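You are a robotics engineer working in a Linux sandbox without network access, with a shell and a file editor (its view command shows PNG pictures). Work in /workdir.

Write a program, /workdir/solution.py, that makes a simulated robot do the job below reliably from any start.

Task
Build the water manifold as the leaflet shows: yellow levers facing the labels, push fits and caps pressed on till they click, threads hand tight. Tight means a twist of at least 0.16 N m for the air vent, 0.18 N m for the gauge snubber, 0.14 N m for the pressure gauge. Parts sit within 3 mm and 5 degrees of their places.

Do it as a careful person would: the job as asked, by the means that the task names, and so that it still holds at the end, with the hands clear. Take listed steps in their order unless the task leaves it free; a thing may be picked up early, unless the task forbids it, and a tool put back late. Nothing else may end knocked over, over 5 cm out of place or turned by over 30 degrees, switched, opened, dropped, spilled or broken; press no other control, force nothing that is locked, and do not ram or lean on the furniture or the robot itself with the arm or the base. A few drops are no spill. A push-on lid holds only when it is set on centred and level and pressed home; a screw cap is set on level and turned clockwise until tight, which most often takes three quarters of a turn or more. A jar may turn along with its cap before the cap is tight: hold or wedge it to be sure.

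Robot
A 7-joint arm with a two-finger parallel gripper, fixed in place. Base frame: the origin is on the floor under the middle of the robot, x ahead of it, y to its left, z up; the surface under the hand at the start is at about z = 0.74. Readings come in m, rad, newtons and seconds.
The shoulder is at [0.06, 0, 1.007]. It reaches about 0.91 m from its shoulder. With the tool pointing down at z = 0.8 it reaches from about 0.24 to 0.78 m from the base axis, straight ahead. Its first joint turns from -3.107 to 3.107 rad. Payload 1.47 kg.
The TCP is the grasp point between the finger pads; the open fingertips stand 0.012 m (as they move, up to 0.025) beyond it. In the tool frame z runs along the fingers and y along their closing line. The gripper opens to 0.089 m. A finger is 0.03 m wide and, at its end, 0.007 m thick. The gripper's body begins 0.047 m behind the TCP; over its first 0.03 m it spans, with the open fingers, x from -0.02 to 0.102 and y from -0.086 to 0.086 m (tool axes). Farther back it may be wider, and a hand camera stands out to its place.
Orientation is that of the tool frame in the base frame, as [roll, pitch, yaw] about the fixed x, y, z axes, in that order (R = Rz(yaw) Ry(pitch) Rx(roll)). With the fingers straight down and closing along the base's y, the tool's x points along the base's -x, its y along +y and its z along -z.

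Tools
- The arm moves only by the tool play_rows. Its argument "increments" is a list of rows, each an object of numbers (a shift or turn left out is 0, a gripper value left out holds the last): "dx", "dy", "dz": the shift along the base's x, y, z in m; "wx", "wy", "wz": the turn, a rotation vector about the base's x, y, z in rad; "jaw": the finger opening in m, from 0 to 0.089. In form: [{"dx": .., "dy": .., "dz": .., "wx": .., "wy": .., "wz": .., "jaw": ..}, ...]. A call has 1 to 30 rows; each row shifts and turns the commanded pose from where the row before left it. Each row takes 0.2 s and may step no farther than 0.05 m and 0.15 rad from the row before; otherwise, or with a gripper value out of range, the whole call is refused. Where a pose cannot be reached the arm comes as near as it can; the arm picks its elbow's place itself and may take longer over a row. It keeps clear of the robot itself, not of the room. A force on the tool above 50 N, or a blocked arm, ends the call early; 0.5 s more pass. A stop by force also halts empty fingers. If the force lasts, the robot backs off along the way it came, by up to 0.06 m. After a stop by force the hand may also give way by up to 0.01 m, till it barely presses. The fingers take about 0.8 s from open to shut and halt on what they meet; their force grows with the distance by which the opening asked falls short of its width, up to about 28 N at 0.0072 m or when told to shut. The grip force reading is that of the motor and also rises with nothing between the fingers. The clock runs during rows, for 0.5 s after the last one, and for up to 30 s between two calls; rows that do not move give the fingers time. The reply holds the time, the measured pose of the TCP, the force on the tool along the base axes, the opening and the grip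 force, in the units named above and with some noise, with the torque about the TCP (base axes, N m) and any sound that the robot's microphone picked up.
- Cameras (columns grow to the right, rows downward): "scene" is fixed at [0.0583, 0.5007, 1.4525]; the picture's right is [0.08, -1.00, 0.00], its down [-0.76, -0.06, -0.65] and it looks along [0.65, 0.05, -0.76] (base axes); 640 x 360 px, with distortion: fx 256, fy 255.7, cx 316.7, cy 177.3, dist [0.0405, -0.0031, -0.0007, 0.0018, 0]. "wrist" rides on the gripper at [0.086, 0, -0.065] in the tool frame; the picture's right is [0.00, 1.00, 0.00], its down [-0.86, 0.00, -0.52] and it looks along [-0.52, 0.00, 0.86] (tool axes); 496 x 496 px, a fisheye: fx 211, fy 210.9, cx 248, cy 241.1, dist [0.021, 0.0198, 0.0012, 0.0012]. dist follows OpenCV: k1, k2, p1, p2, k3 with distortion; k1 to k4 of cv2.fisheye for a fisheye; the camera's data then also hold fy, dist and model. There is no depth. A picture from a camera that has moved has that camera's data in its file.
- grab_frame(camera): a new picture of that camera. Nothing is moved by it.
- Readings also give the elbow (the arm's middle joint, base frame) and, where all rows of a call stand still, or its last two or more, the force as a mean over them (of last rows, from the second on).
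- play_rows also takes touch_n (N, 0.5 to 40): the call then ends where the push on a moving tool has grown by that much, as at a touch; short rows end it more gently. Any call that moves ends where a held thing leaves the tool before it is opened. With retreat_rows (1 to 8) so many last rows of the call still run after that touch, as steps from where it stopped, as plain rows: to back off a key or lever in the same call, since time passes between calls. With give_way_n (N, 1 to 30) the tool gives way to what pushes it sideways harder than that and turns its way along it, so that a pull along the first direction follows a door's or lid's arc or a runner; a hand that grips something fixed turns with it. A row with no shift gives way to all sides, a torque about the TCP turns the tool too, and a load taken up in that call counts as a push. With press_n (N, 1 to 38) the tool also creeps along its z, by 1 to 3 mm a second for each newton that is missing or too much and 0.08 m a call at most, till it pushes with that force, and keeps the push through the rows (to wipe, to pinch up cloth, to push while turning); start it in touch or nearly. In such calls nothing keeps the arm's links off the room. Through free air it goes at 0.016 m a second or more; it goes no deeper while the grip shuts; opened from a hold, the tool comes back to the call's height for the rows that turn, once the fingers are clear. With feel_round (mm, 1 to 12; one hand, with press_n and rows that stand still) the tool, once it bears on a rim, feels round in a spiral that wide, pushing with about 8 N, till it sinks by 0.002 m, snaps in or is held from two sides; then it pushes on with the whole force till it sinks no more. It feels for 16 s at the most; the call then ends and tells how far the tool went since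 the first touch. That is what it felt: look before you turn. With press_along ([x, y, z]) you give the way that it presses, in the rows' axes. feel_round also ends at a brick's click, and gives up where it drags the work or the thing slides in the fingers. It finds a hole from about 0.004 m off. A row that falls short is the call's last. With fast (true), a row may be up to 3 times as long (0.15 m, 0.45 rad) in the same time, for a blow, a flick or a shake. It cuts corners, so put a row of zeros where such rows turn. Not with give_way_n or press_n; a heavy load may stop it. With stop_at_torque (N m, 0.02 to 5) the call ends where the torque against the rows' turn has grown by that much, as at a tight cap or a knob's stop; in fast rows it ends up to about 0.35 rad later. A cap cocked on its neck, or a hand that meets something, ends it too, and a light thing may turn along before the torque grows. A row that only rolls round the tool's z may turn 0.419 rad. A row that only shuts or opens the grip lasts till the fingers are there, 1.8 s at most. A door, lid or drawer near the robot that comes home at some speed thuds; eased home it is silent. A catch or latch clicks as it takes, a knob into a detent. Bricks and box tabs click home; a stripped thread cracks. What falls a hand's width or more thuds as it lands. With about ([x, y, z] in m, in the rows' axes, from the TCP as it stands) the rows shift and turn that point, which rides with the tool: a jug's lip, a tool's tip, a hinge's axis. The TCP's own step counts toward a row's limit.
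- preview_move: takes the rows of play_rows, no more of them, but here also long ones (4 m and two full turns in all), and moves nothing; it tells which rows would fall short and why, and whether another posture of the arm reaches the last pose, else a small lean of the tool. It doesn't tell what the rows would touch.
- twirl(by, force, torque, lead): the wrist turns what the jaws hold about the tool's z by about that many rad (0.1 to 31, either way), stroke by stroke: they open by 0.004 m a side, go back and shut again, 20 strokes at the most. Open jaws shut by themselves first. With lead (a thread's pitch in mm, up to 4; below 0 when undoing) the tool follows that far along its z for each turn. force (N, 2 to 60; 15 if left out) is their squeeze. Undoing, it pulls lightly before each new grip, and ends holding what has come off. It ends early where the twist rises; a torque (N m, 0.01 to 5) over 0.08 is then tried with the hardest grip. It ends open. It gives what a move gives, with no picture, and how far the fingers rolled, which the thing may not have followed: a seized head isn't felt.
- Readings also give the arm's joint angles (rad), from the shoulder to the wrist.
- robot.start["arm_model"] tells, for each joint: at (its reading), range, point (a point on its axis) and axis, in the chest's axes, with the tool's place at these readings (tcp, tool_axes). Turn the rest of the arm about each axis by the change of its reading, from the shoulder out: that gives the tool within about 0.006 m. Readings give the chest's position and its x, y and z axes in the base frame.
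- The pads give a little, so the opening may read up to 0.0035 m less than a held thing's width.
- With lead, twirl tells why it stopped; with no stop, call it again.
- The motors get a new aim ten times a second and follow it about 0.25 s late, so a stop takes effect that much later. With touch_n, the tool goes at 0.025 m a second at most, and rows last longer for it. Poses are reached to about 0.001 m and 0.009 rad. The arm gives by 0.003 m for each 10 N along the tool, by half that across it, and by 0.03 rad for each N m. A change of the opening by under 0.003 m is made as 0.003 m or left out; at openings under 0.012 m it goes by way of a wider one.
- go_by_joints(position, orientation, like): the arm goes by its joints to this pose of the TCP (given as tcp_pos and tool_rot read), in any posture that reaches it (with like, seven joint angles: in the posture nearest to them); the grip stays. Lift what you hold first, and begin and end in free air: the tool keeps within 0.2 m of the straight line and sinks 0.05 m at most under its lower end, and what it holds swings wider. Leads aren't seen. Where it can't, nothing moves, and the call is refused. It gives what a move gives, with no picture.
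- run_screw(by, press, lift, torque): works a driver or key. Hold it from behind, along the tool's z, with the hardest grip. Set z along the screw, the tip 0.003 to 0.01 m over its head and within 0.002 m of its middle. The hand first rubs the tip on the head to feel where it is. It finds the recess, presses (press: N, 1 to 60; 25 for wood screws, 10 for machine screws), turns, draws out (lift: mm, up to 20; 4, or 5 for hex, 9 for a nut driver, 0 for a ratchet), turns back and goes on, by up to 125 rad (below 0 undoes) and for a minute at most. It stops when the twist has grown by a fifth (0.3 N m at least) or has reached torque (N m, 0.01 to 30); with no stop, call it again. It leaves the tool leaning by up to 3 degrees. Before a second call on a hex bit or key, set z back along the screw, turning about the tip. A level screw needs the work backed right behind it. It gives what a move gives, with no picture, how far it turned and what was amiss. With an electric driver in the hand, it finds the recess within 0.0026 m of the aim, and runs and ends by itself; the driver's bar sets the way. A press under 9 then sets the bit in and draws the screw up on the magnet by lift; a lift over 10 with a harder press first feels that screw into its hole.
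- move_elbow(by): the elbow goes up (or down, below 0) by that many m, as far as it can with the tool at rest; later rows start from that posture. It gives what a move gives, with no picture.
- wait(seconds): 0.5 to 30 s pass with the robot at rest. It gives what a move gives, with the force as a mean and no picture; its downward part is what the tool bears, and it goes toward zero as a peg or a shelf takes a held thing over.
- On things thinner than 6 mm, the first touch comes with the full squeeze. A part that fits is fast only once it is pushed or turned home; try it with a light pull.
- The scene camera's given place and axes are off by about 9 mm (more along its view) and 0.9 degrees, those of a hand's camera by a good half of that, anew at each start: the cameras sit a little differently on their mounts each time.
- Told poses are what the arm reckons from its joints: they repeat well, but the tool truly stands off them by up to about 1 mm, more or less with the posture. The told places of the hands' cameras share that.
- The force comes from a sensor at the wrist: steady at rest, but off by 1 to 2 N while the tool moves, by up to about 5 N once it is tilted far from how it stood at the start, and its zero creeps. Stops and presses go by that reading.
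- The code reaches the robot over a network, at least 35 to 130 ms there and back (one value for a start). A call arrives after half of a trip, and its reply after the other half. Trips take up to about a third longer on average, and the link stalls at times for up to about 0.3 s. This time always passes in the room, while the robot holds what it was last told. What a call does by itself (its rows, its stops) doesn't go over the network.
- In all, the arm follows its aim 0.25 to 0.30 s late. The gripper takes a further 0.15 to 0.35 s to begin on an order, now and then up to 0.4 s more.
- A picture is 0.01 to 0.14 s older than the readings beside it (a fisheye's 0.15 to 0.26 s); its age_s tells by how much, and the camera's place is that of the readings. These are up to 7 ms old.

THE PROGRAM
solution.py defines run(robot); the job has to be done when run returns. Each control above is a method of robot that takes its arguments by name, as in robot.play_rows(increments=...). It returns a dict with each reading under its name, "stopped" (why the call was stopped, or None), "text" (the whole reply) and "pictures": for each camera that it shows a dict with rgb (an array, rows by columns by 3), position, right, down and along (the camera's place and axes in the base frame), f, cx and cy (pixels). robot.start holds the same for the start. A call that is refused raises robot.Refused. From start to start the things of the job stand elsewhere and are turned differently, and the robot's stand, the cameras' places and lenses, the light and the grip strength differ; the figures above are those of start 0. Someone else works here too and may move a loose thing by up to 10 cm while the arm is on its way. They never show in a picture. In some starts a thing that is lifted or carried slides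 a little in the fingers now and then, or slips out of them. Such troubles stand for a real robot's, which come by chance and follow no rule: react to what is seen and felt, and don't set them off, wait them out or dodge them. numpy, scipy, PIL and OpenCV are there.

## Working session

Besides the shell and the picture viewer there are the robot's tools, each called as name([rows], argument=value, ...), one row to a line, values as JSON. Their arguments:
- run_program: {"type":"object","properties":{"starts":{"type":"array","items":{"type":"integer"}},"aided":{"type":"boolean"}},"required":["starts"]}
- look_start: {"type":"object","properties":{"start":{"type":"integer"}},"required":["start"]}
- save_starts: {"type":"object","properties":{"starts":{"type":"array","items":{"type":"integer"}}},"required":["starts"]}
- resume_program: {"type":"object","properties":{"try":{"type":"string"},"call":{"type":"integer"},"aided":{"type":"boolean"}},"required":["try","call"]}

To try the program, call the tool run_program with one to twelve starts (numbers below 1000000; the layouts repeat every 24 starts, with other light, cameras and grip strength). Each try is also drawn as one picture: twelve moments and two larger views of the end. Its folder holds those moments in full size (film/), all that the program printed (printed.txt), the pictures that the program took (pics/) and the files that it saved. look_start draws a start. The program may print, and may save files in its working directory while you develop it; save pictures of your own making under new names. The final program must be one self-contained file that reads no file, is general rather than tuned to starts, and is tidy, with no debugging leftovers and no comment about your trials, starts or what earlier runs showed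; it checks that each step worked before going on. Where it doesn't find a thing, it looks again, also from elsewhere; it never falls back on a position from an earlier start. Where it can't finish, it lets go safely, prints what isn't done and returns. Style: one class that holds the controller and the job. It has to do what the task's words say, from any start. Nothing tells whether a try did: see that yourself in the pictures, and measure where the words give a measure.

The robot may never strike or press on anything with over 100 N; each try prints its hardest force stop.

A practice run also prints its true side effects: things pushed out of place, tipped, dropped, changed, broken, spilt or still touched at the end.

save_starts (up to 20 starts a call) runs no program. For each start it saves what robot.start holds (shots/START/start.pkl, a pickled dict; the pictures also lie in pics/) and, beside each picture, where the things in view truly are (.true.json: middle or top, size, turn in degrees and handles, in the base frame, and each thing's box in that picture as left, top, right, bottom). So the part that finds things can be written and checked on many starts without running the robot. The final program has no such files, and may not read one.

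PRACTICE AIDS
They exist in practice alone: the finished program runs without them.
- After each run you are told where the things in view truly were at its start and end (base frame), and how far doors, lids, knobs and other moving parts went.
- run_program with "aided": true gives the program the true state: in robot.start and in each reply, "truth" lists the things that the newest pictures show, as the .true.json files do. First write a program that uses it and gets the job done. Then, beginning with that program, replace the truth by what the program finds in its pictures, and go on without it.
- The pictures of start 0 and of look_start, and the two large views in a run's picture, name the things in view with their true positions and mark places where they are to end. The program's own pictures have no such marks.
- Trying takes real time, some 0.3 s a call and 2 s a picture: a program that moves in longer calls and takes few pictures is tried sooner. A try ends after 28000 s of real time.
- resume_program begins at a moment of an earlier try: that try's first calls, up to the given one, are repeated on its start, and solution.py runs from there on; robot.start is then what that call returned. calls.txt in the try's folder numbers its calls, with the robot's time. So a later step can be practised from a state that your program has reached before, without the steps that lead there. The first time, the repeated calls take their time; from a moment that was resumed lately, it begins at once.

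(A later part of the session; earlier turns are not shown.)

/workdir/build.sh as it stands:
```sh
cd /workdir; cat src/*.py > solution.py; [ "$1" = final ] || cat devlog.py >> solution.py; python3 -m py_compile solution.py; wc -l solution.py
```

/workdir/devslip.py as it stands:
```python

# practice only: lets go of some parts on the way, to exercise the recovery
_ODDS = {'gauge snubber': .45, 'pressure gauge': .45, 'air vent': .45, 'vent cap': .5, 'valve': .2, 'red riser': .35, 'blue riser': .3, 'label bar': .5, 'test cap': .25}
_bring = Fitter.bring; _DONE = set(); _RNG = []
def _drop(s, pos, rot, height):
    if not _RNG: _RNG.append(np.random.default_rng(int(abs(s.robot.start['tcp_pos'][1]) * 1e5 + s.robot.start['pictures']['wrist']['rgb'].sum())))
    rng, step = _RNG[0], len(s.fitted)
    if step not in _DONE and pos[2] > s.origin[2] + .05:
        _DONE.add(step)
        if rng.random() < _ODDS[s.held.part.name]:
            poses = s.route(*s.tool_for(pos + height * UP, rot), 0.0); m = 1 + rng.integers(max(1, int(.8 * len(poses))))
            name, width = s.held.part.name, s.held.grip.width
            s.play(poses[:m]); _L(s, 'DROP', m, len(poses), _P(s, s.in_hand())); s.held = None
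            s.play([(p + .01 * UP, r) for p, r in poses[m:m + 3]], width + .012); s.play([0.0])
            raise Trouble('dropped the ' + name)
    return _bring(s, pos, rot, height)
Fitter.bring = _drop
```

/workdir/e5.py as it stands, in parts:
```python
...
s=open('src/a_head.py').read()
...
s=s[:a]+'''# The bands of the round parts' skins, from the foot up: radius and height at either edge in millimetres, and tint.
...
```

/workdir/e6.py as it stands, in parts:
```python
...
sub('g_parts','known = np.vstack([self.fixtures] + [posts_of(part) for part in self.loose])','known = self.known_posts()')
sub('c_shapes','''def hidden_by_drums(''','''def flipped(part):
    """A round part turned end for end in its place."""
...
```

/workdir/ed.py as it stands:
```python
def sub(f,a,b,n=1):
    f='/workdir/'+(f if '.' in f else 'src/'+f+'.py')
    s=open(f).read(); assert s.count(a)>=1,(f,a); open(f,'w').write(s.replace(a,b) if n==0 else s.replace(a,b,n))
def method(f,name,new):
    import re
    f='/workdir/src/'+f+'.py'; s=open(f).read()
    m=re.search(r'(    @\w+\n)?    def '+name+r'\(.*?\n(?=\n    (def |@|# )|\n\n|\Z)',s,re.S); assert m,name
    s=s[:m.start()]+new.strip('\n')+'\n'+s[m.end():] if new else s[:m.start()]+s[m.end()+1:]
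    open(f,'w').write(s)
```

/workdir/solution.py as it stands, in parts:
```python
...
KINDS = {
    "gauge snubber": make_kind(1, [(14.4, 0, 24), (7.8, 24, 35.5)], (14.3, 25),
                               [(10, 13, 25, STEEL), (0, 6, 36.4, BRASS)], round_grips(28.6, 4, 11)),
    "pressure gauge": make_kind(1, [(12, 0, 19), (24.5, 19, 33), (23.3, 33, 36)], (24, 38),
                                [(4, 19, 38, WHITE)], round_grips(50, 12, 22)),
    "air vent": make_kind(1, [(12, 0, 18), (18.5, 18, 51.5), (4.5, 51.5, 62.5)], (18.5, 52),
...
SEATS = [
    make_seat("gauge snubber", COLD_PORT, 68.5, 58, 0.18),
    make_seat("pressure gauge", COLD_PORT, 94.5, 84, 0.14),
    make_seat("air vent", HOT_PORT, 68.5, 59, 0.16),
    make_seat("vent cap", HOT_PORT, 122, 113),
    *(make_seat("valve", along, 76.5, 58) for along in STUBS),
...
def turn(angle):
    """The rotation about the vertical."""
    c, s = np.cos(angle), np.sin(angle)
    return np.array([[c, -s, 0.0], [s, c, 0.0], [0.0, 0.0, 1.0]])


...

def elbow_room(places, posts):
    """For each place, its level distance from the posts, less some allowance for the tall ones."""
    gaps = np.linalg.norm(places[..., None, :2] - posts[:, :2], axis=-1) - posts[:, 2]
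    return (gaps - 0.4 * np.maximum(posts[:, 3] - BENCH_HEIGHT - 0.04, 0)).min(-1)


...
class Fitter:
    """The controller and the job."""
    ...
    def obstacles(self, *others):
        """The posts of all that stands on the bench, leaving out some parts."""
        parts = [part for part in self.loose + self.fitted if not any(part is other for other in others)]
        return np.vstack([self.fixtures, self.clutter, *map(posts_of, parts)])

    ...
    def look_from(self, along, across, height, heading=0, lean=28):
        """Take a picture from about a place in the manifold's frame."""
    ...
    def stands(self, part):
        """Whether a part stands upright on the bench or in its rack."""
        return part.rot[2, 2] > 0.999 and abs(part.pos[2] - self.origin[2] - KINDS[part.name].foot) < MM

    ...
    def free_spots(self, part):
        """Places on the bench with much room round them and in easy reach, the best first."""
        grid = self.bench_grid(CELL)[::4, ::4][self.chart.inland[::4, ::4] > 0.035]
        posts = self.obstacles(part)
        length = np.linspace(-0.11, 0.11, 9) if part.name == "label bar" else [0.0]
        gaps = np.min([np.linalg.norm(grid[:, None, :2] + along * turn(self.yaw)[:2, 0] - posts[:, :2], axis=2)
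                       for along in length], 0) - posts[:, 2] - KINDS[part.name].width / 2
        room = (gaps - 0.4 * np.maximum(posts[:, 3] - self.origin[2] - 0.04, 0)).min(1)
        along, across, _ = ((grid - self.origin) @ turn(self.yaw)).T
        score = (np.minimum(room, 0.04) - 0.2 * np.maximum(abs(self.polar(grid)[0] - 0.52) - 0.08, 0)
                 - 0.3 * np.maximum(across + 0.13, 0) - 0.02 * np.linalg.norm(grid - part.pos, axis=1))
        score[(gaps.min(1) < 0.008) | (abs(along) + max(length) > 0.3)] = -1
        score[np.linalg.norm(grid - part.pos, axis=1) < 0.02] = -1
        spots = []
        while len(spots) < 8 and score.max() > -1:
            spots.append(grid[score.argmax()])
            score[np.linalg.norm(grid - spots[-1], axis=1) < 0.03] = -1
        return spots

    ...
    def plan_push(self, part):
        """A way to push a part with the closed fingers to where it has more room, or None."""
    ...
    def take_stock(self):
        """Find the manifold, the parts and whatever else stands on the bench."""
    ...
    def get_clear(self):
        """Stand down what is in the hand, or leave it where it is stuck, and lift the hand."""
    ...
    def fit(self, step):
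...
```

```bash
cd /workdir && cat > e1.py <<'E'
from ed import *
method('i_job','run','''
    def withdraw(self):
        """End with the hand empty, open and high above the bench."""
        for _ in range(3):
            with contextlib.suppress(Trouble, self.robot.Refused):
                self.get_clear()
                return self.look_from(0, -0.16, 0.34, 0)

    def run(self):
        step = 0
        try:
            self.take_stock()
            for step in range(len(SEATS)):
                self.fit(step)
            print("The manifold is built.")
        except (Trouble, self.robot.Refused) as trouble:
            print(f"Stopped: {trouble}. Not done: {', '.join(seat.name for seat in SEATS[step:])}.")
        self.withdraw()
''')
sub('h_plan','''        posts = self.obstacles(part)
        length = np.linspace(-0.11, 0.11, 9) if part.name == "label bar" else [0.0]
        gaps = np.min([np.linalg.norm(grid[:, None, :2] + along * turn(self.yaw)[:2, 0] - posts[:, :2], axis=2)
                       for along in length], 0) - posts[:, 2] - KINDS[part.name].width / 2
        room = (gaps - 0.4 * np.maximum(posts[:, 3] - self.origin[2] - 0.04, 0)).min(1)
''','''        posts = self.obstacles(part)
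        length = np.linspace(-0.11, 0.11, 9) if part.name == "label bar" else [0.0]
        room, gap = (np.min([elbow_room(grid + along * turn(self.yaw)[:, 0], posts, allowance) for along in length], 0)
                     - KINDS[part.name].width / 2 for allowance in (0.4, 0.0))
''')
sub('h_plan','score[(gaps.min(1) < 0.008)','score[(gap < 0.008)')
sub('c_shapes','def elbow_room(places, posts):','def elbow_room(places, posts, allowance=0.4):')
sub('c_shapes','(gaps - 0.4 * np.maximum','(gaps - allowance * np.maximum')
E
python3 e1.py && cat > devpush.py <<'E'

_ODDS.update({'gauge snubber': .2, 'pressure gauge': .2, 'air vent': .2, 'vent cap': .3, 'valve': .15, 'red riser': .3, 'blue riser': .25, 'label bar': .5, 'test cap': .15})
_moves = Fitter.moves; _PUSHED = set()
def _mv(s, seat):
    for part in s.loose:
        if not s.stands(part) and len(s.fitted) not in _PUSHED and _RNG:
            _PUSHED.add(len(s.fitted))
            if _RNG[0].random() < .5: yield s.plan_push(part)
    yield from _moves(s, seat)
Fitter.moves = _mv
E
sh build.sh && cat devslip.py devpush.py >> solution.py && python3 -m py_compile solution.py && cp -r src src_028; cat tw.py tq.py | head -40
```

```text
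2039 solution.py
# recovery headlines: python3 tw.py run [from to]
import sys,re,subprocess
out=subprocess.run(['python3','tv.py',sys.argv[1]],capture_output=True,text=True).stdout.split('\n')
on=False
for l in out:
    if not l: continue
    if len(sys.argv)>3 and not int(sys.argv[2])<=int(l.split()[0])<=int(sys.argv[3]): continue
    if 'DROP' in l or 'TROUBLE' in l: on=True
    if 'AGAIN' in l or 'DROP' in l or 'TROUBLE' in l or 'PINCH' in l or 'PUSH' in l or on and ('MOVE' in l or 'ENTERED' in l): print(re.sub(r'\.\d(?=[ \]])','',l).replace("missing {} ",'')[:230])
    if 'ENTERED' in l: on=False
# quality of each joint in a run's traces: python3 tq.py 027
import sys,re,glob
for d in sorted(glob.glob('runs/%s_start*'%sys.argv[1])):
    L=open(d+'/trace.txt').read().split('\n'); out=[]; T=[]; Fm=0; heard={}
    for l in L:
        m=re.search(r' F \[\s*(\S+)\s+(\S+)\s+(\S+?)\s*\] T (\S+)',l)
        if m: T.append(float(m[4])); Fm=max(Fm,*(abs(float(m[k])) for k in (1,2,3)))
        for h in re.findall(r"heard[^']*",l): h=re.sub(r'[\d.]+','',h)[:40]; heard[h]=heard.get(h,0)+1
        if 'SCREWED' in l: out.append('T%.2f/%.1ft'%(max(T[-6:]),float(l.split()[-1])/6.283))
        if 'press_from_above' in l: out.append('^')
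        if 'take_hold' in l: out.append('h')
        if 'straighten' in l: out.append('S')
        if 'ENTERED' in l:
            n=int(re.search(r'calls (\d+)',l)[1])
            if n>22: out.append('e%d'%n)
        m=re.search(r"INSPECT \('(\w+)[ \w]*\[.*rise (\S+)', '(\S+)'\) clicked (\w+)",l)
        if m and (m[4]=='False' and m[1] not in ('gauge','pressure','air','label') or abs(float(m[2]))>1.6 or float(m[3])<.11): out.append('%s(%s,%s,%s)'%(m[1][:4],m[2],m[3],m[4][0]))
    print(d[-3:],'Fmax %.0f'%Fm,' '.join(out)); 
    if len(sys.argv)>2: print('   ',heard)
```

run_program(starts=[168,169,170,171,172,173,174,175,176,177,178,179], aided=true)

```text
start 168: the program ran to its end; ended at 2876 s after 1451 calls; force stops 0; side effects: none; picture: runs/029_start168/film.png
truly, at the start (base frame, m): label bar middle [0.658, 0.283, 0.747], turned -45.0 degrees; push-fit valve middle [0.297, 0.456, 0.77], turned -46.0 degrees; red riser middle [0.374, 0.474, 0.799], turned -42.0 degrees; test cap middle [0.459, 0.269, 0.75], turned 43.0 degrees; push-fit valve middle [0.327, 0.422, 0.77], turned -53.0 degrees; red riser middle [0.445, 0.41, 0.799], turned -42.0 degrees; test cap middle [0.488, 0.21, 0.75], turned 125.0 degrees; push-fit valve middle [0.377, 0.354, 0.77], turned 97.0 degrees; blue riser middle [0.338, 0.506, 0.799], turned -42.0 degrees; test cap middle [0.545, 0.122, 0.75], turned -48.0 degrees; push-fit valve middle [0.254, 0.413, 0.77], turned 166.0 degrees; blue riser middle [0.481, 0.378, 0.799], turned -42.0 degrees; test cap middle [0.518, 0.256, 0.75], turned 143.0 degrees; push-fit valve middle [0.379, 0.569, 0.77], turned -97.0 degrees; blue riser middle [0.409, 0.442, 0.799], turned -42.0 degrees; test cap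 middle [0.598, 0.249, 0.75], turned -119.0 degrees
truly, at the end (base frame, m): label bar middle [0.623, 0.446, 0.865], turned -45.0 degrees; push-fit valve middle [0.654, 0.407, 0.828], turned -45.0 degrees; red riser middle [0.552, 0.517, 0.889], turned -117.0 degrees; test cap middle [0.623, 0.446, 0.935], turned 66.0 degrees; push-fit valve middle [0.619, 0.442, 0.828], turned -45.0 degrees; red riser middle [0.587, 0.481, 0.889], turned 41.0 degrees; test cap middle [0.587, 0.481, 0.935], turned 163.0 degrees; push-fit valve middle [0.548, 0.513, 0.828], turned -45.0 degrees; blue riser middle [0.657, 0.41, 0.889], turned -42.0 degrees; test cap middle [0.657, 0.411, 0.935], turned -41.0 degrees; push-fit valve middle [0.69, 0.372, 0.828], turned -45.0 degrees; blue riser middle [0.693, 0.375, 0.889], turned -27.0 degrees; test cap middle [0.694, 0.376, 0.935], turned -131.0 degrees; push-fit valve middle [0.583, 0.478, 0.828], turned -47.0 degrees; blue riser middle [0.622, 0.446, 0.889], turned -35.0 degrees; test cap middle [0.552, 0.517, 0.935], turned -97.0 degrees
Trouble with the test cap: row 1 steps farther than a row can; nothing moved.
Trouble with the test cap: row 1 steps farther than a row can; nothing moved.
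The manifold is built.
real 4247 s

start 169: the program ran to its end; ended at 1463 s after 583 calls; force stops 0; side effects: none; picture: runs/029_start169/film.png
truly, at the start (base frame, m): label bar middle [0.535, 0.194, 0.747], turned -45.0 degrees; push-fit valve middle [0.13, 0.375, 0.77], turned -73.0 degrees; red riser middle [0.218, 0.423, 0.799], turned -44.0 degrees; test cap middle [0.458, 0.161, 0.75], turned 89.0 degrees; push-fit valve middle [0.395, 0.347, 0.77], turned -168.0 degrees; red riser middle [0.287, 0.357, 0.799], turned -44.0 degrees; test cap middle [0.379, 0.115, 0.75], turned -103.0 degrees; push-fit valve middle [0.39, 0.254, 0.77], turned 171.0 degrees; blue riser middle [0.183, 0.457, 0.799], turned -44.0 degrees; test cap middle [0.694, 0.244, 0.75], turned -175.0 degrees; push-fit valve middle [0.294, 0.26, 0.77], turned 3.0 degrees; blue riser middle [0.322, 0.323, 0.799], turned -44.0 degrees; test cap middle [0.357, 0.169, 0.75], turned -135.0 degrees; push-fit valve middle [0.291, 0.536, 0.77], turned 53.0 degrees; blue riser middle [0.252, 0.39, 0.799], turned -44.0 degrees; test cap middle [0.498, 0.126, 0.75], turned 84.0 degrees
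truly, at the end (base frame, m): label bar middle [0.535, 0.194, 0.747], turned -45.0 degrees; push-fit valve middle [0.13, 0.375, 0.77], turned -73.0 degrees; red riser middle [0.218, 0.423, 0.799], turned -44.0 degrees; test cap middle [0.458, 0.161, 0.75], turned 89.0 degrees; push-fit valve middle [0.395, 0.347, 0.77], turned -168.0 degrees; red riser middle [0.287, 0.357, 0.799], turned -44.0 degrees; test cap middle [0.379, 0.115, 0.75], turned -103.0 degrees; push-fit valve middle [0.39, 0.254, 0.77], turned 171.0 degrees; blue riser middle [0.183, 0.457, 0.799], turned -44.0 degrees; test cap middle [0.694, 0.244, 0.75], turned -175.0 degrees; push-fit valve middle [0.294, 0.26, 0.77], turned 3.0 degrees; blue riser middle [0.322, 0.323, 0.799], turned -44.0 degrees; test cap middle [0.357, 0.169, 0.75], turned -135.0 degrees; push-fit valve middle [0.291, 0.536, 0.77], turned 53.0 degrees; blue riser middle [0.252, 0.39, 0.799], turned -44.0 degrees; test cap middle [0.498, 0.126, 0.75], turned 84.0 degrees
Trouble with the vent cap: dropped the vent cap.
Trouble with the vent cap: there is no vent cap within grasp.
Trouble with the vent cap: there is no vent cap within grasp.
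Trouble with the vent cap: there is no vent cap within grasp.
Trouble with the vent cap: there is no vent cap within grasp.
Trouble with the vent cap: there is no vent cap within grasp.
Stopped: the vent cap couldn't be fitted. Not done: vent cap, valve, valve, valve, valve, valve, red riser, red riser, blue riser, blue riser, blue riser, label bar, test cap, test cap, test cap, test cap, test cap.
real 2660 s

start 170: the program did not end by itself; ended at 925 s after 471 calls; force stops 0; side effects: mf snubber is still touched; picture: runs/029_start170/film.png
truly, at the start (base frame, m): label bar middle [0.515, 0.515, 0.747], turned 0.0 degrees; push-fit valve middle [0.348, 0.389, 0.77], turned -171.0 degrees; red riser middle [0.186, 0.474, 0.799], turned 1.0 degrees; test cap middle [0.432, 0.332, 0.75], turned 180.0 degrees; push-fit valve middle [0.181, 0.763, 0.77], turned -122.0 degrees; red riser middle [0.282, 0.476, 0.799], turned 1.0 degrees; test cap middle [0.207, 0.541, 0.75], turned 101.0 degrees; push-fit valve middle [0.262, 0.385, 0.77], turned -166.0 degrees; blue riser middle [0.138, 0.472, 0.799], turned 1.0 degrees; test cap middle [0.468, 0.398, 0.75], turned 98.0 degrees; push-fit valve middle [0.079, 0.4, 0.77], turned -49.0 degrees; blue riser middle [0.33, 0.477, 0.799], turned 1.0 degrees; test cap middle [0.646, 0.378, 0.75], turned -42.0 degrees; push-fit valve middle [0.34, 0.54, 0.77], turned 39.0 degrees; blue riser middle [0.234, 0.475, 0.799], turned 1.0 degrees; test cap middle [0.512, 0.337, 0.75], turned 65.0 degrees
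truly, at the end (base frame, m): label bar middle [0.515, 0.515, 0.747], turned 0.0 degrees; push-fit valve middle [0.348, 0.389, 0.77], turned -171.0 degrees; red riser middle [0.186, 0.474, 0.799], turned 1.0 degrees; test cap middle [0.432, 0.332, 0.75], turned 180.0 degrees; push-fit valve middle [0.181, 0.763, 0.77], turned -122.0 degrees; red riser middle [0.282, 0.476, 0.799], turned 1.0 degrees; test cap middle [0.207, 0.541, 0.75], turned 101.0 degrees; push-fit valve middle [0.262, 0.385, 0.77], turned -166.0 degrees; blue riser middle [0.138, 0.472, 0.799], turned 1.0 degrees; test cap middle [0.468, 0.398, 0.75], turned 98.0 degrees; push-fit valve middle [0.079, 0.4, 0.77], turned -49.0 degrees; blue riser middle [0.33, 0.477, 0.799], turned 1.0 degrees; test cap middle [0.646, 0.378, 0.75], turned -42.0 degrees; push-fit valve middle [0.34, 0.54, 0.77], turned 39.0 degrees; blue riser middle [0.234, 0.475, 0.799], turned 1.0 degrees; test cap middle [0.507, 0.327, 0.75], turned 57.0 degrees
Trouble with the gauge snubber: dropped the gauge snubber.
Trouble with the gauge snubber: there is no gauge snubber within grasp.
Trouble with the gauge snubber: there is no gauge snubber within grasp.

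start 171: the program ran to its end; ended at 2029 s after 1134 calls; force stops 0; side effects: none; picture: runs/029_start171/film.png
truly, at the start (base frame, m): label bar middle [0.524, 0.229, 0.747], turned -41.0 degrees; push-fit valve middle [0.371, 0.401, 0.77], turned -6.0 degrees; red riser middle [0.249, 0.403, 0.799], turned -42.0 degrees; test cap middle [0.197, 0.369, 0.75], turned 133.0 degrees; push-fit valve middle [0.295, 0.543, 0.77], turned -146.0 degrees; red riser middle [0.32, 0.339, 0.799], turned -42.0 degrees; test cap middle [0.196, 0.297, 0.75], turned -22.0 degrees; push-fit valve middle [0.325, 0.205, 0.77], turned 11.0 degrees; blue riser middle [0.213, 0.435, 0.799], turned -42.0 degrees; test cap middle [0.363, 0.089, 0.75], turned -71.0 degrees; push-fit valve middle [0.367, 0.153, 0.77], turned 54.0 degrees; blue riser middle [0.356, 0.307, 0.799], turned -42.0 degrees; test cap middle [0.41, 0.059, 0.75], turned 131.0 degrees; push-fit valve middle [0.383, 0.234, 0.77], turned -17.0 degrees; blue riser middle [0.284, 0.371, 0.799], turned -42.0 degrees; test cap middle [0.498, 0.142, 0.75], turned 62.0 degrees
truly, at the end (base frame, m): label bar middle [0.421, 0.263, 0.756], turned -45.0 degrees; push-fit valve middle [0.548, 0.301, 0.828], turned -45.0 degrees; red riser middle [0.41, 0.446, 0.889], turned -110.0 degrees; test cap middle [0.197, 0.369, 0.75], turned 133.0 degrees; push-fit valve middle [0.513, 0.336, 0.828], turned -46.0 degrees; red riser middle [0.446, 0.41, 0.889], turned -102.0 degrees; test cap middle [0.196, 0.297, 0.75], turned -22.0 degrees; push-fit valve middle [0.442, 0.407, 0.828], turned -45.0 degrees; blue riser middle [0.552, 0.304, 0.889], turned -49.0 degrees; test cap middle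 [0.363, 0.089, 0.75], turned -71.0 degrees; push-fit valve middle [0.478, 0.372, 0.828], turned -44.0 degrees; blue riser middle [0.481, 0.375, 0.889], turned -27.0 degrees; test cap middle [0.41, 0.059, 0.75], turned 131.0 degrees; push-fit valve middle [0.407, 0.442, 0.828], turned -44.0 degrees; blue riser middle [0.517, 0.34, 0.889], turned -42.0 degrees; test cap middle [0.498, 0.142, 0.75], turned 62.0 degrees
Trouble with the label bar: dropped the label bar.
Trouble with the label bar: there is no label bar within grasp.
Trouble with the label bar: there is no label bar within grasp.
Trouble with the label bar: there is no label bar within grasp.
Trouble with the label bar: there is no label bar within grasp.
Trouble with the label bar: there is no label bar within grasp.
Stopped: the label bar couldn't be fitted. Not done: label bar, test cap, test cap, test cap, test cap, test cap.
real 2932 s

start 172: the program ran to its end; ended at 3406 s after 1816 calls; force stops 0; side effects: none; picture: runs/029_start172/film.png
truly, at the start (base frame, m): label bar middle [0.554, 0.369, 0.747], turned 131.0 degrees; push-fit valve middle [0.205, 0.546, 0.77], turned 165.0 degrees; red riser middle [0.273, 0.589, 0.799], turned -45.0 degrees; test cap middle [0.337, 0.396, 0.75], turned 67.0 degrees; push-fit valve middle [0.454, 0.719, 0.77], turned -151.0 degrees; red riser middle [0.341, 0.521, 0.799], turned -45.0 degrees; test cap middle [0.449, 0.479, 0.75], turned -47.0 degrees; push-fit valve middle [0.176, 0.493, 0.77], turned 38.0 degrees; blue riser middle [0.239, 0.623, 0.799], turned -45.0 degrees; test cap middle [0.409, 0.541, 0.75], turned 121.0 degrees; push-fit valve middle [0.287, 0.448, 0.77], turned 58.0 degrees; blue riser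 middle [0.375, 0.487, 0.799], turned -45.0 degrees; test cap middle [0.495, 0.347, 0.75], turned -27.0 degrees; push-fit valve middle [0.32, 0.686, 0.77], turned -65.0 degrees; blue riser middle [0.307, 0.555, 0.799], turned -45.0 degrees; test cap middle [0.494, 0.28, 0.75], turned -40.0 degrees
truly, at the end (base frame, m): label bar middle [0.536, 0.451, 0.792], turned 58.0 degrees; push-fit valve middle [0.584, 0.477, 0.828], turned -45.0 degrees; red riser middle [0.445, 0.623, 0.889], turned -105.0 degrees; test cap middle [0.337, 0.396, 0.75], turned 67.0 degrees; push-fit valve middle [0.442, 0.619, 0.828], turned -44.0 degrees; red riser middle [0.481, 0.587, 0.889], turned -105.0 degrees; test cap middle [0.449, 0.479, 0.75], turned -47.0 degrees; push-fit valve middle [0.547, 0.514, 0.828], turned -45.0 degrees; blue riser middle [0.515, 0.551, 0.889], turned 108.0 degrees; test cap middle [0.409, 0.541, 0.75], turned 121.0 degrees; push-fit valve middle [0.512, 0.548, 0.828], turned -43.0 degrees; blue riser middle [0.589, 0.48, 0.889], turned -45.0 degrees; test cap middle [0.487, 0.325, 0.75], turned -33.0 degrees; push-fit valve middle [0.477, 0.584, 0.828], turned -46.0 degrees; blue riser middle [0.549, 0.518, 0.889], turned -52.0 degrees; test cap middle [0.494, 0.28, 0.75], turned -40.0 degrees
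Trouble with the pressure gauge: the pressure gauge isn't where it was.
Trouble with the air vent: dropped the air vent.
Trouble with the valve: dropped the valve.
Trouble with the blue riser: row 1 steps farther than a row can; nothing moved.
Trouble with the label bar: dropped the label bar.
Trouble with the label bar: there is no label bar within grasp.
Trouble with the label bar: there is no label bar within grasp.
Trouble with the label bar: there is no label bar within grasp.
Trouble with the label bar: there is no label bar within grasp.
Trouble with the label bar: there is no label bar within grasp.
Stopped: the label bar couldn't be fitted. Not done: label bar, test cap, test cap, test cap, test cap, test cap.
real 5328 s

start 173: the program ran to its end; ended at 3815 s after 1976 calls; force stops 0; side effects: mf cap3 on the floor; picture: runs/029_start173/film.png
truly, at the start (base frame, m): label bar middle [0.546, 0.276, 0.747], turned -43.0 degrees; push-fit valve middle [0.407, 0.278, 0.77], turned -5.0 degrees; red riser middle [0.247, 0.477, 0.799], turned -44.0 degrees; test cap middle [0.341, 0.466, 0.75], turned -40.0 degrees; push-fit valve middle [0.31, 0.507, 0.77], turned -140.0 degrees; red riser middle [0.316, 0.411, 0.799], turned -44.0 degrees; test cap middle [0.23, 0.333, 0.75], turned -139.0 degrees; push-fit valve middle [0.436, 0.656, 0.77], turned -172.0 degrees; blue riser middle [0.212, 0.51, 0.799], turned -44.0 degrees; test cap middle [0.4, 0.144, 0.75], turned 164.0 degrees; push-fit valve middle [0.197, 0.374, 0.77], turned 20.0 degrees; blue riser middle [0.351, 0.378, 0.799], turned -44.0 degrees; test cap middle [0.352, 0.24, 0.75], turned 162.0 degrees; push-fit valve middle [0.436, 0.572, 0.77], turned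 -47.0 degrees; blue riser middle [0.282, 0.444, 0.799], turned -44.0 degrees; test cap middle [0.561, 0.147, 0.75], turned 165.0 degrees
truly, at the end (base frame, m): label bar middle [0.481, 0.446, 0.865], turned -46.0 degrees; push-fit valve middle [0.407, 0.513, 0.828], turned -45.0 degrees; red riser middle [0.41, 0.517, 0.889], turned -111.0 degrees; test cap middle [0.516, 0.41, 0.935], turned 49.0 degrees; push-fit valve middle [0.513, 0.407, 0.828], turned -45.0 degrees; red riser middle [0.445, 0.481, 0.889], turned -102.0 degrees; test cap middle [0.444, 0.481, 0.935], turned -138.0 degrees; push-fit valve middle [0.477, 0.443, 0.828], turned -45.0 degrees; blue riser middle [0.481, 0.446, 0.889], turned -62.0 degrees; test cap middle [0.41, 0.517, 0.935], turned -167.0 degrees; push-fit valve middle [0.548, 0.372, 0.828], turned -45.0 degrees; blue riser middle [0.516, 0.41, 0.889], turned -40.0 degrees; push-fit valve middle [0.442, 0.478, 0.828], turned -45.0 degrees; blue riser middle [0.552, 0.375, 0.889], turned -53.0 degrees; test cap middle [0.482, 0.447, 0.935], turned -143.0 degrees; air vent middle [0.366, 0.56, 0.83], turned 89.0 degrees
Trouble with the valve: dropped the valve.
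Trouble with the valve: the hand met something on its way to the valve.
Trouble with the valve: dropped the valve.
Trouble with the label bar: the label bar isn't between the fingers.
Trouble with the test cap: dropped the test cap.
Trouble with the test cap: there is no test cap within grasp.
Trouble with the test cap: there is no test cap within grasp.
Trouble with the test cap: there is no test cap within grasp.
Trouble with the test cap: there is no test cap within grasp.
Trouble with the test cap: there is no test cap within grasp.
Trouble with the test cap: there is no test cap within grasp.
Stopped: the test cap couldn't be fitted. Not done: test cap.
real 5778 s

start 174: the program did not end by itself; ended at 738 s after 306 calls; force stops 0; side effects: none; picture: runs/029_start174/film.png
truly, at the start (base frame, m): label bar middle [0.632, -0.234, 0.747], turned -82.0 degrees; push-fit valve middle [0.45, -0.136, 0.77], turned 63.0 degrees; red riser middle [0.549, 0.14, 0.799], turned -86.0 degrees; test cap middle [0.476, 0.153, 0.75], turned -63.0 degrees; push-fit valve middle [0.617, 0.146, 0.77], turned -160.0 degrees; red riser middle [0.555, 0.044, 0.799], turned -86.0 degrees; test cap middle [0.546, -0.101, 0.75], turned 65.0 degrees; push-fit valve middle [0.676, 0.208, 0.77], turned 95.0 degrees; blue riser middle [0.546, 0.188, 0.799], turned -86.0 degrees; test cap middle [0.489, -0.188, 0.75], turned -111.0 degrees; push-fit valve middle [0.423, 0.126, 0.77], turned -23.0 degrees; blue riser middle [0.558, -0.004, 0.799], turned -86.0 degrees; test cap middle [0.469, -0.351, 0.75], turned -161.0 degrees; push-fit valve middle [0.624, 0.011, 0.77], turned -69.0 degrees; blue riser middle [0.552, 0.092, 0.799], turned -86.0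 degrees; test cap middle [0.553, -0.197, 0.75], turned -175.0 degrees
truly, at the end (base frame, m): label bar middle [0.632, -0.234, 0.747], turned -82.0 degrees; push-fit valve middle [0.45, -0.136, 0.77], turned 63.0 degrees; red riser middle [0.549, 0.14, 0.799], turned -86.0 degrees; test cap middle [0.476, 0.153, 0.75], turned -63.0 degrees; push-fit valve middle [0.609, 0.151, 0.77], turned -151.0 degrees; red riser middle [0.555, 0.044, 0.799], turned -86.0 degrees; test cap middle [0.546, -0.101, 0.75], turned 65.0 degrees; push-fit valve middle [0.676, 0.208, 0.77], turned 95.0 degrees; blue riser middle [0.546, 0.188, 0.799], turned -86.0 degrees; test cap middle [0.489, -0.188, 0.75], turned -111.0 degrees; push-fit valve middle [0.632, 0.118, 0.752], turned 148.0 degrees; blue riser middle [0.558, -0.004, 0.799], turned -86.0 degrees; test cap middle [0.469, -0.351, 0.75], turned -161.0 degrees; push-fit valve middle [0.624, 0.011, 0.77], turned -69.0 degrees; blue riser middle [0.552, 0.092, 0.799], turned -86.0 degrees; test cap middle [0.553, -0.197, 0.75], turned -175.0 degrees
Trouble with the air vent: dropped the air vent.
Trouble with the valve: dropped the valve.

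start 175: the program did not end by itself; ended at 449 s after 217 calls; force stops 0; side effects: none; picture: runs/029_start175/film.png
truly, at the start (base frame, m): label bar middle [0.571, 0.179, 0.747], turned -39.0 degrees; push-fit valve middle [0.313, 0.136, 0.77], turned -124.0 degrees; red riser middle [0.286, 0.367, 0.799], turned -46.0 degrees; test cap middle [0.344, 0.186, 0.75], turned 32.0 degrees; push-fit valve middle [0.446, 0.305, 0.77], turned 111.0 degrees; red riser middle [0.353, 0.299, 0.799], turned -46.0 degrees; test cap middle [0.375, 0.113, 0.75], turned -16.0 degrees; push-fit valve middle [0.477, 0.518, 0.77], turned 41.0 degrees; blue riser middle [0.252, 0.402, 0.799], turned -46.0 degrees; test cap middle [0.42, 0.362, 0.75], turned -178.0 degrees; push-fit valve middle [0.265, 0.304, 0.77], turned -118.0 degrees; blue riser middle [0.386, 0.265, 0.799], turned -46.0 degrees; test cap middle [0.447, 0.108, 0.75], turned -126.0 degrees; push-fit valve middle [0.459, 0.016, 0.77], turned 78.0 degrees; blue riser middle [0.319, 0.333, 0.799], turned -46.0 degrees; test cap middle [0.438, 0.164, 0.75], turned 155.0 degrees
truly, at the end (base frame, m): label bar middle [0.571, 0.179, 0.747], turned -39.0 degrees; push-fit valve middle [0.313, 0.136, 0.77], turned -124.0 degrees; red riser middle [0.286, 0.367, 0.799], turned -46.0 degrees; test cap middle [0.344, 0.186, 0.75], turned 32.0 degrees; push-fit valve middle [0.446, 0.305, 0.77], turned 111.0 degrees; red riser middle [0.353, 0.299, 0.799], turned -46.0 degrees; test cap middle [0.375, 0.113, 0.75], turned -16.0 degrees; push-fit valve middle [0.477, 0.518, 0.77], turned 41.0 degrees; blue riser middle [0.252, 0.402, 0.799], turned -46.0 degrees; test cap middle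 [0.505, 0.136, 0.75], turned 152.0 degrees; push-fit valve middle [0.265, 0.304, 0.77], turned -118.0 degrees; blue riser middle [0.386, 0.265, 0.799], turned -46.0 degrees; test cap middle [0.447, 0.108, 0.75], turned -126.0 degrees; push-fit valve middle [0.459, 0.016, 0.77], turned 78.0 degrees; blue riser middle [0.319, 0.333, 0.799], turned -46.0 degrees; test cap middle [0.438, 0.164, 0.75], turned 155.0 degrees
Trouble with the gauge snubber: dropped the gauge snubber.
Trouble with the gauge snubber: the fingers didn't get the gauge snubber.

start 176: the program ran to its end; ended at 3616 s after 1628 calls; force stops 0; side effects: none; picture: runs/029_start176/film.png
truly, at the start (base frame, m): label bar middle [0.596, 0.204, 0.747], turned -37.0 degrees; push-fit valve middle [0.272, 0.25, 0.77], turned -134.0 degrees; red riser middle [0.309, 0.412, 0.799], turned -45.0 degrees; test cap middle [0.45, 0.179, 0.75], turned 72.0 degrees; push-fit valve middle [0.354, 0.565, 0.77], turned -17.0 degrees; red riser middle [0.377, 0.345, 0.799], turned -45.0 degrees; test cap middle [0.408, 0.225, 0.75], turned 0.0 degrees; push-fit valve middle [0.28, 0.333, 0.77], turned -4.0 degrees; blue riser middle [0.275, 0.446, 0.799], turned -45.0 degrees; test cap middle [0.465, 0.119, 0.75], turned 45.0 degrees; push-fit valve middle [0.337, 0.296, 0.77], turned 124.0 degrees; blue riser middle [0.411, 0.311, 0.799], turned -45.0 degrees; test cap middle [0.5, 0.055, 0.75], turned 42.0 degrees; push-fit valve middle [0.441, 0.551, 0.77], turned -90.0 degrees; blue riser middle [0.343, 0.378, 0.799], turned -45.0 degrees; test cap middle [0.548, 0.023, 0.75], turned 61.0 degrees
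truly, at the end (base frame, m): label bar middle [0.599, 0.209, 0.747], turned -40.0 degrees; push-fit valve middle [0.548, 0.372, 0.828], turned -45.0 degrees; red riser middle [0.481, 0.446, 0.889], turned -121.0 degrees; test cap middle [0.45, 0.179, 0.75], turned 72.0 degrees; push-fit valve middle [0.477, 0.442, 0.828], turned -45.0 degrees; red riser middle [0.375, 0.395, 0.749], turned 40.0 degrees; test cap middle [0.408, 0.225, 0.75], turned 0.0 degrees; push-fit valve middle [0.513, 0.407, 0.828], turned -45.0 degrees; blue riser middle [0.275, 0.446, 0.799], turned -45.0 degrees; test cap middle [0.465, 0.119, 0.75], turned 45.0 degrees; push-fit valve middle [0.584, 0.336, 0.828], turned -45.0 degrees; blue riser middle [0.411, 0.311, 0.799], turned -45.0 degrees; test cap middle [0.5, 0.055, 0.75], turned 42.0 degrees; push-fit valve middle [0.619, 0.301, 0.828], turned -46.0 degrees; blue riser middle [0.343, 0.378, 0.799], turned -45.0 degrees; test cap middle [0.548, 0.023, 0.75], turned 61.0 degrees
Trouble with the gauge snubber: dropped the gauge snubber.
Trouble with the pressure gauge: the fingers didn't get the pressure gauge.
Trouble with the pressure gauge: dropped the pressure gauge.
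Trouble with the pressure gauge: the pressure gauge isn't between the fingers.
Trouble with the red riser: dropped the red riser.
Trouble with the red riser: there is no red riser within grasp.
Trouble with the red riser: there is no red riser within grasp.
Trouble with the red riser: there is no red riser within grasp.
Trouble with the red riser: there is no red riser within grasp.
Trouble with the red riser: there is no red riser within grasp.
Stopped: the red riser couldn't be fitted. Not done: red riser, blue riser, blue riser, blue riser, label bar, test cap, test cap, test cap, test cap, test cap.
real 5974 s

start 177: the program did not end by itself; ended at 250 s after 120 calls; force stops 0; side effects: none; picture: runs/029_start177/film.png
truly, at the start (base frame, m): label bar middle [0.569, 0.149, 0.747], turned -43.0 degrees; push-fit valve middle [0.146, 0.344, 0.77], turned 18.0 degrees; red riser middle [0.294, 0.353, 0.799], turned -50.0 degrees; test cap middle [0.433, 0.112, 0.75], turned 47.0 degrees; push-fit valve middle [0.262, 0.258, 0.77], turned -42.0 degrees; red riser middle [0.356, 0.279, 0.799], turned -50.0 degrees; test cap middle [0.506, 0.136, 0.75], turned 138.0 degrees; push-fit valve middle [0.366, 0.379, 0.77], turned 111.0 degrees; blue riser middle [0.263, 0.39, 0.799], turned -50.0 degrees; test cap middle [0.193, 0.318, 0.75], turned 48.0 degrees; push-fit valve middle [0.432, 0.174, 0.77], turned 45.0 degrees; blue riser middle [0.387, 0.242, 0.799], turned -50.0 degrees; test cap middle [0.492, 0.087, 0.75], turned 161.0 degrees; push-fit valve middle [0.353, 0.163, 0.77], turned 23.0 degrees; blue riser middle [0.325, 0.316, 0.799], turned -50.0 degrees; test cap middle [0.392, 0.061, 0.75], turned -76.0 degrees
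truly, at the end (base frame, m): label bar middle [0.569, 0.149, 0.747], turned -43.0 degrees; push-fit valve middle [0.146, 0.344, 0.77], turned 18.0 degrees; red riser middle [0.294, 0.353, 0.799], turned -50.0 degrees; test cap middle [0.433, 0.112, 0.75], turned 47.0 degrees; push-fit valve middle [0.262, 0.258, 0.77], turned -42.0 degrees; red riser middle [0.356, 0.279, 0.799], turned -50.0 degrees; test cap middle [0.506, 0.136, 0.75], turned 138.0 degrees; push-fit valve middle [0.366, 0.379, 0.77], turned 111.0 degrees; blue riser middle [0.263, 0.39, 0.799], turned -50.0 degrees; test cap middle [0.193, 0.318, 0.75], turned 48.0 degrees; push-fit valve middle [0.432, 0.174, 0.77], turned 45.0 degrees; blue riser middle [0.387, 0.242, 0.799], turned -50.0 degrees; test cap middle [0.492, 0.087, 0.75], turned 161.0 degrees; push-fit valve middle [0.353, 0.163, 0.77], turned 23.0 degrees; blue riser middle [0.325, 0.316, 0.799], turned -50.0 degrees; test cap middle [0.392, 0.061, 0.75], turned -76.0 degrees
Trouble with the gauge snubber: dropped the gauge snubber.

start 178: the program did not end by itself; ended at 91 s after 53 calls; force stops 0; side effects: none; picture: runs/029_start178/film.png
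truly, at the start (base frame, m): label bar middle [0.617, 0.195, 0.747], turned -45.0 degrees; push-fit valve middle [0.209, 0.35, 0.77], turned 8.0 degrees; red riser middle [0.312, 0.404, 0.799], turned -51.0 degrees; test cap middle [0.54, 0.181, 0.75], turned -66.0 degrees; push-fit valve middle [0.49, 0.205, 0.77], turned -148.0 degrees; red riser middle [0.372, 0.33, 0.799], turned -51.0 degrees; test cap middle [0.493, 0.105, 0.75], turned -110.0 degrees; push-fit valve middle [0.41, 0.191, 0.77], turned -85.0 degrees; blue riser middle [0.281, 0.442, 0.799], turned -51.0 degrees; test cap middle [0.454, 0.357, 0.75], turned 36.0 degrees; push-fit valve middle [0.457, 0.258, 0.77], turned -69.0 degrees; blue riser middle [0.402, 0.292, 0.799], turned -51.0 degrees; test cap middle [0.556, 0.089, 0.75], turned 53.0 degrees; push-fit valve middle [0.365, 0.239, 0.77], turned 92.0 degrees; blue riser middle [0.342, 0.367, 0.799], turned -51.0 degrees; test cap middle [0.506, 0.047, 0.75], turned -36.0 degrees
truly, at the end (base frame, m): label bar middle [0.617, 0.195, 0.747], turned -45.0 degrees; push-fit valve middle [0.209, 0.35, 0.77], turned 8.0 degrees; red riser middle [0.312, 0.404, 0.799], turned -51.0 degrees; test cap middle [0.54, 0.181, 0.75], turned -66.0 degrees; push-fit valve middle [0.49, 0.205, 0.77], turned -148.0 degrees; red riser middle [0.372, 0.33, 0.799], turned -51.0 degrees; test cap middle [0.493, 0.105, 0.75], turned -110.0 degrees; push-fit valve middle [0.41, 0.191, 0.77], turned -85.0 degrees; blue riser middle [0.281, 0.442, 0.799], turned -51.0 degrees; test cap middle [0.454, 0.357, 0.75], turned 36.0 degrees; push-fit valve middle [0.457, 0.258, 0.77], turned -69.0 degrees; blue riser middle [0.402, 0.292, 0.799], turned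 -51.0 degrees; test cap middle [0.556, 0.089, 0.75], turned 53.0 degrees; push-fit valve middle [0.365, 0.239, 0.77], turned 92.0 degrees; blue riser middle [0.342, 0.367, 0.799], turned -51.0 degrees; test cap middle [0.506, 0.047, 0.75], turned -36.0 degrees

start 179: the program ran to its end; ended at 3695 s after 1855 calls; force stops 0; side effects: none; picture: runs/029_start179/film.png
truly, at the start (base frame, m): label bar middle [0.551, 0.318, 0.747], turned -45.0 degrees; push-fit valve middle [0.406, 0.706, 0.77], turned -84.0 degrees; red riser middle [0.293, 0.519, 0.799], turned -51.0 degrees; test cap middle [0.386, 0.315, 0.75], turned 134.0 degrees; push-fit valve middle [0.347, 0.243, 0.77], turned 136.0 degrees; red riser middle [0.353, 0.445, 0.799], turned -51.0 degrees; test cap middle [0.511, 0.236, 0.75], turned 19.0 degrees; push-fit valve middle [0.322, 0.63, 0.77], turned 19.0 degrees; blue riser middle [0.263, 0.557, 0.799], turned -51.0 degrees; test cap middle [0.31, 0.28, 0.75], turned 8.0 degrees; push-fit valve middle [0.207, 0.465, 0.77], turned 53.0 degrees; blue riser middle [0.383, 0.407, 0.799], turned -51.0 degrees; test cap middle [0.468, 0.301, 0.75], turned 100.0 degrees; push-fit valve middle [0.26, 0.427, 0.77], turned -49.0 degrees; blue riser middle [0.323, 0.482, 0.799], turned -51.0 degrees; test cap middle [0.426, 0.202, 0.75], turned -42.0 degrees
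truly, at the end (base frame, m): label bar middle [0.551, 0.318, 0.747], turned -45.0 degrees; push-fit valve middle [0.584, 0.407, 0.828], turned -43.0 degrees; red riser middle [0.445, 0.552, 0.889], turned -111.0 degrees; test cap middle [0.386, 0.315, 0.75], turned 134.0 degrees; push-fit valve middle [0.548, 0.442, 0.828], turned -46.0 degrees; red riser middle [0.481, 0.516, 0.889], turned -104.0 degrees; test cap middle [0.511, 0.236, 0.75], turned 19.0 degrees; push-fit valve middle [0.513, 0.478, 0.828], turned -46.0 degrees; blue riser middle [0.551, 0.446, 0.889], turned -59.0 degrees; test cap middle [0.31, 0.28, 0.75], turned 8.0 degrees; push-fit valve middle [0.477, 0.513, 0.828], turned -45.0 degrees; blue riser middle [0.517, 0.481, 0.889], turned 178.0 degrees; test cap middle [0.468, 0.301, 0.75], turned 100.0 degrees; push-fit valve middle [0.442, 0.548, 0.828], turned -46.0 degrees; blue riser middle [0.614, 0.525, 0.787], turned 33.0 degrees; test cap middle [0.426, 0.202, 0.75], turned -42.0 degrees
Trouble with the pressure gauge: dropped the pressure gauge.
Trouble with the blue riser: dropped the blue riser.
Trouble with the blue riser: dropped the blue riser.
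Trouble with the blue riser: there is no blue riser within grasp.
Trouble with the blue riser: there is no blue riser within grasp.
Trouble with the blue riser: there is no blue riser within grasp.
Trouble with the blue riser: there is no blue riser within grasp.
Trouble with the blue riser: there is no blue riser within grasp.
Trouble with the blue riser: there is no blue riser within grasp.
Stopped: the blue riser couldn't be fitted. Not done: blue riser, label bar, test cap, test cap, test cap, test cap, test cap.
real 6848 s
```

```bash
cd /workdir; free -m; ps aux --sort=-rss | head -5 | cut -c1-200; for s in 170 174 175 177 178; do echo == $s; ls -la --time-style=full-iso runs/029_start$s/trace.txt | cut -c24-70; tail -n 2 runs/029_start$s/trace.txt | cut -c1-200; tail -n 2 runs/029_start$s/printed.txt | cut -c1-200; done; for s in 168 169 171 172 173 176 179; do stat -c '%w %y' runs/029_start$s/trace.txt | cut -c12-19,47-55; done; dmesg 2>/dev/null | tail -3; cat /sys/fs/cgroup/memory.events /sys/fs/cgroup/memory.max /sys/fs/cgroup/memory.peak 2>/dev/null
```

```text
               total        used        free      shared  buff/cache   available
Mem:            3984         359        3531          13         333        3625
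Swap:              0           0           0
USER       PID %CPU %MEM    VSZ   RSS TTY      STAT START   TIME COMMAND
root         1  0.5  0.3  66844 14308 ?        S<Ll 02:37   4:38 /process_api --firecracker-init --addr 0.0.0.0:2024 --max-ws-buffer-size 32768 --block-local-connections --log-vsock-port 5002 --contro
agent    10480  0.0  0.1   7112  4228 ?        R    16:47   0:00 ps aux --sort=-rss
agent    10482  0.0  0.0   7696  3376 ?        S    16:47   0:00 cut -c1-200
== 170
t 20233 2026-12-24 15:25:58.431509833 +0000 run
    466 919.9 7  tcp [-81.5  32.  155.1] e [ 0.1 -0.   1.2] F [0.2 0.3 0.3] T 0.02 g 88.8 j3 0.1 
    469 923.8 8  tcp [-212.6   55.1  168.8] e [ 0.5 -0.1  0.8] F [ 0.3 -0.3  0.5] T 0.03 g 88.8 j3 -0.1 
Trouble with the gauge snubber: there is no gauge snubber within grasp.
Trouble with the gauge snubber: there is no gauge snubber within grasp.
== 174
t 26549 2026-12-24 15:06:07.415563320 +0000 run
    301 732.1 9  tcp [-263.5 -247.1  160. ] e [0.2 0.7 0.7] F [ 0.9 -1.7 -1. ] T 0.04 g 88.7 j3 0.3 
    304 737.1 11  tcp [-260.3 -143.2  181.8] e [0.3 0.3 0.7] F [ 1.5 -0.3  0.2] T 0.02 g 88.7 j3 0.6 
Trouble with the air vent: dropped the air vent.
Trouble with the valve: dropped the valve.
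== 175
t 13064 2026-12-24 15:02:52.923572055 +0000 run
    212 443.4 20  tcp [-262.1 -247.3  158.8] e [ 0.4 -0.5 -0.5] F [0.2 1.3 0.2] T 0.04 g 88.8 j3 0.3 
    215 448.1 11  tcp [-259.9 -143.3  181.6] e [0.1 0.  0.5] F [-0.4  0.4  0.2] T 0.01 g 88.8 j3 1.0 
Trouble with the gauge snubber: dropped the gauge snubber.
Trouble with the gauge snubber: the fingers didn't get the gauge snubber.
== 177
t 7005 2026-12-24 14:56:48.023588442 +0000 runs
    115 244.3 20  tcp [-262.6 -247.1  159.3] e [ 0.3 -0.   0. ] F [-1.1  0.8 -0.3] T -0.08 g 88.7 j3 0.3 
    118 249.0 11  tcp [-260.  -143.   181.4] e [0.3 0.3 0.3] F [-0.2  0.6 -0.1] T -0.01 g 88.7 j3 1.0 
Trouble with the gauge snubber: dropped the gauge snubber.
== 178
t 1947 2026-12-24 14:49:17.443608677 +0000 runs
    48 86.0 9  tcp [-262.8 -247.4  159.2] e [-0.2 -0.1 -0.1] F [-0.1 -0.2 -0.1] T 0.0 g 88.7 j3 0.2 
    51 90.0 11  tcp [-259.6 -143.5  181.3] e [ 0.2 -0.3  0.2] F [-0.2 -0.1 -0.3] T 0.0 g 88.7 j3 0.7 
14:47:19 15:58:04
14:47:57 15:32:15
14:48:25 15:37:16
14:48:30 16:17:16
14:48:29 16:24:46
14:47:19 16:26:52
14:48:37 16:42:44
```

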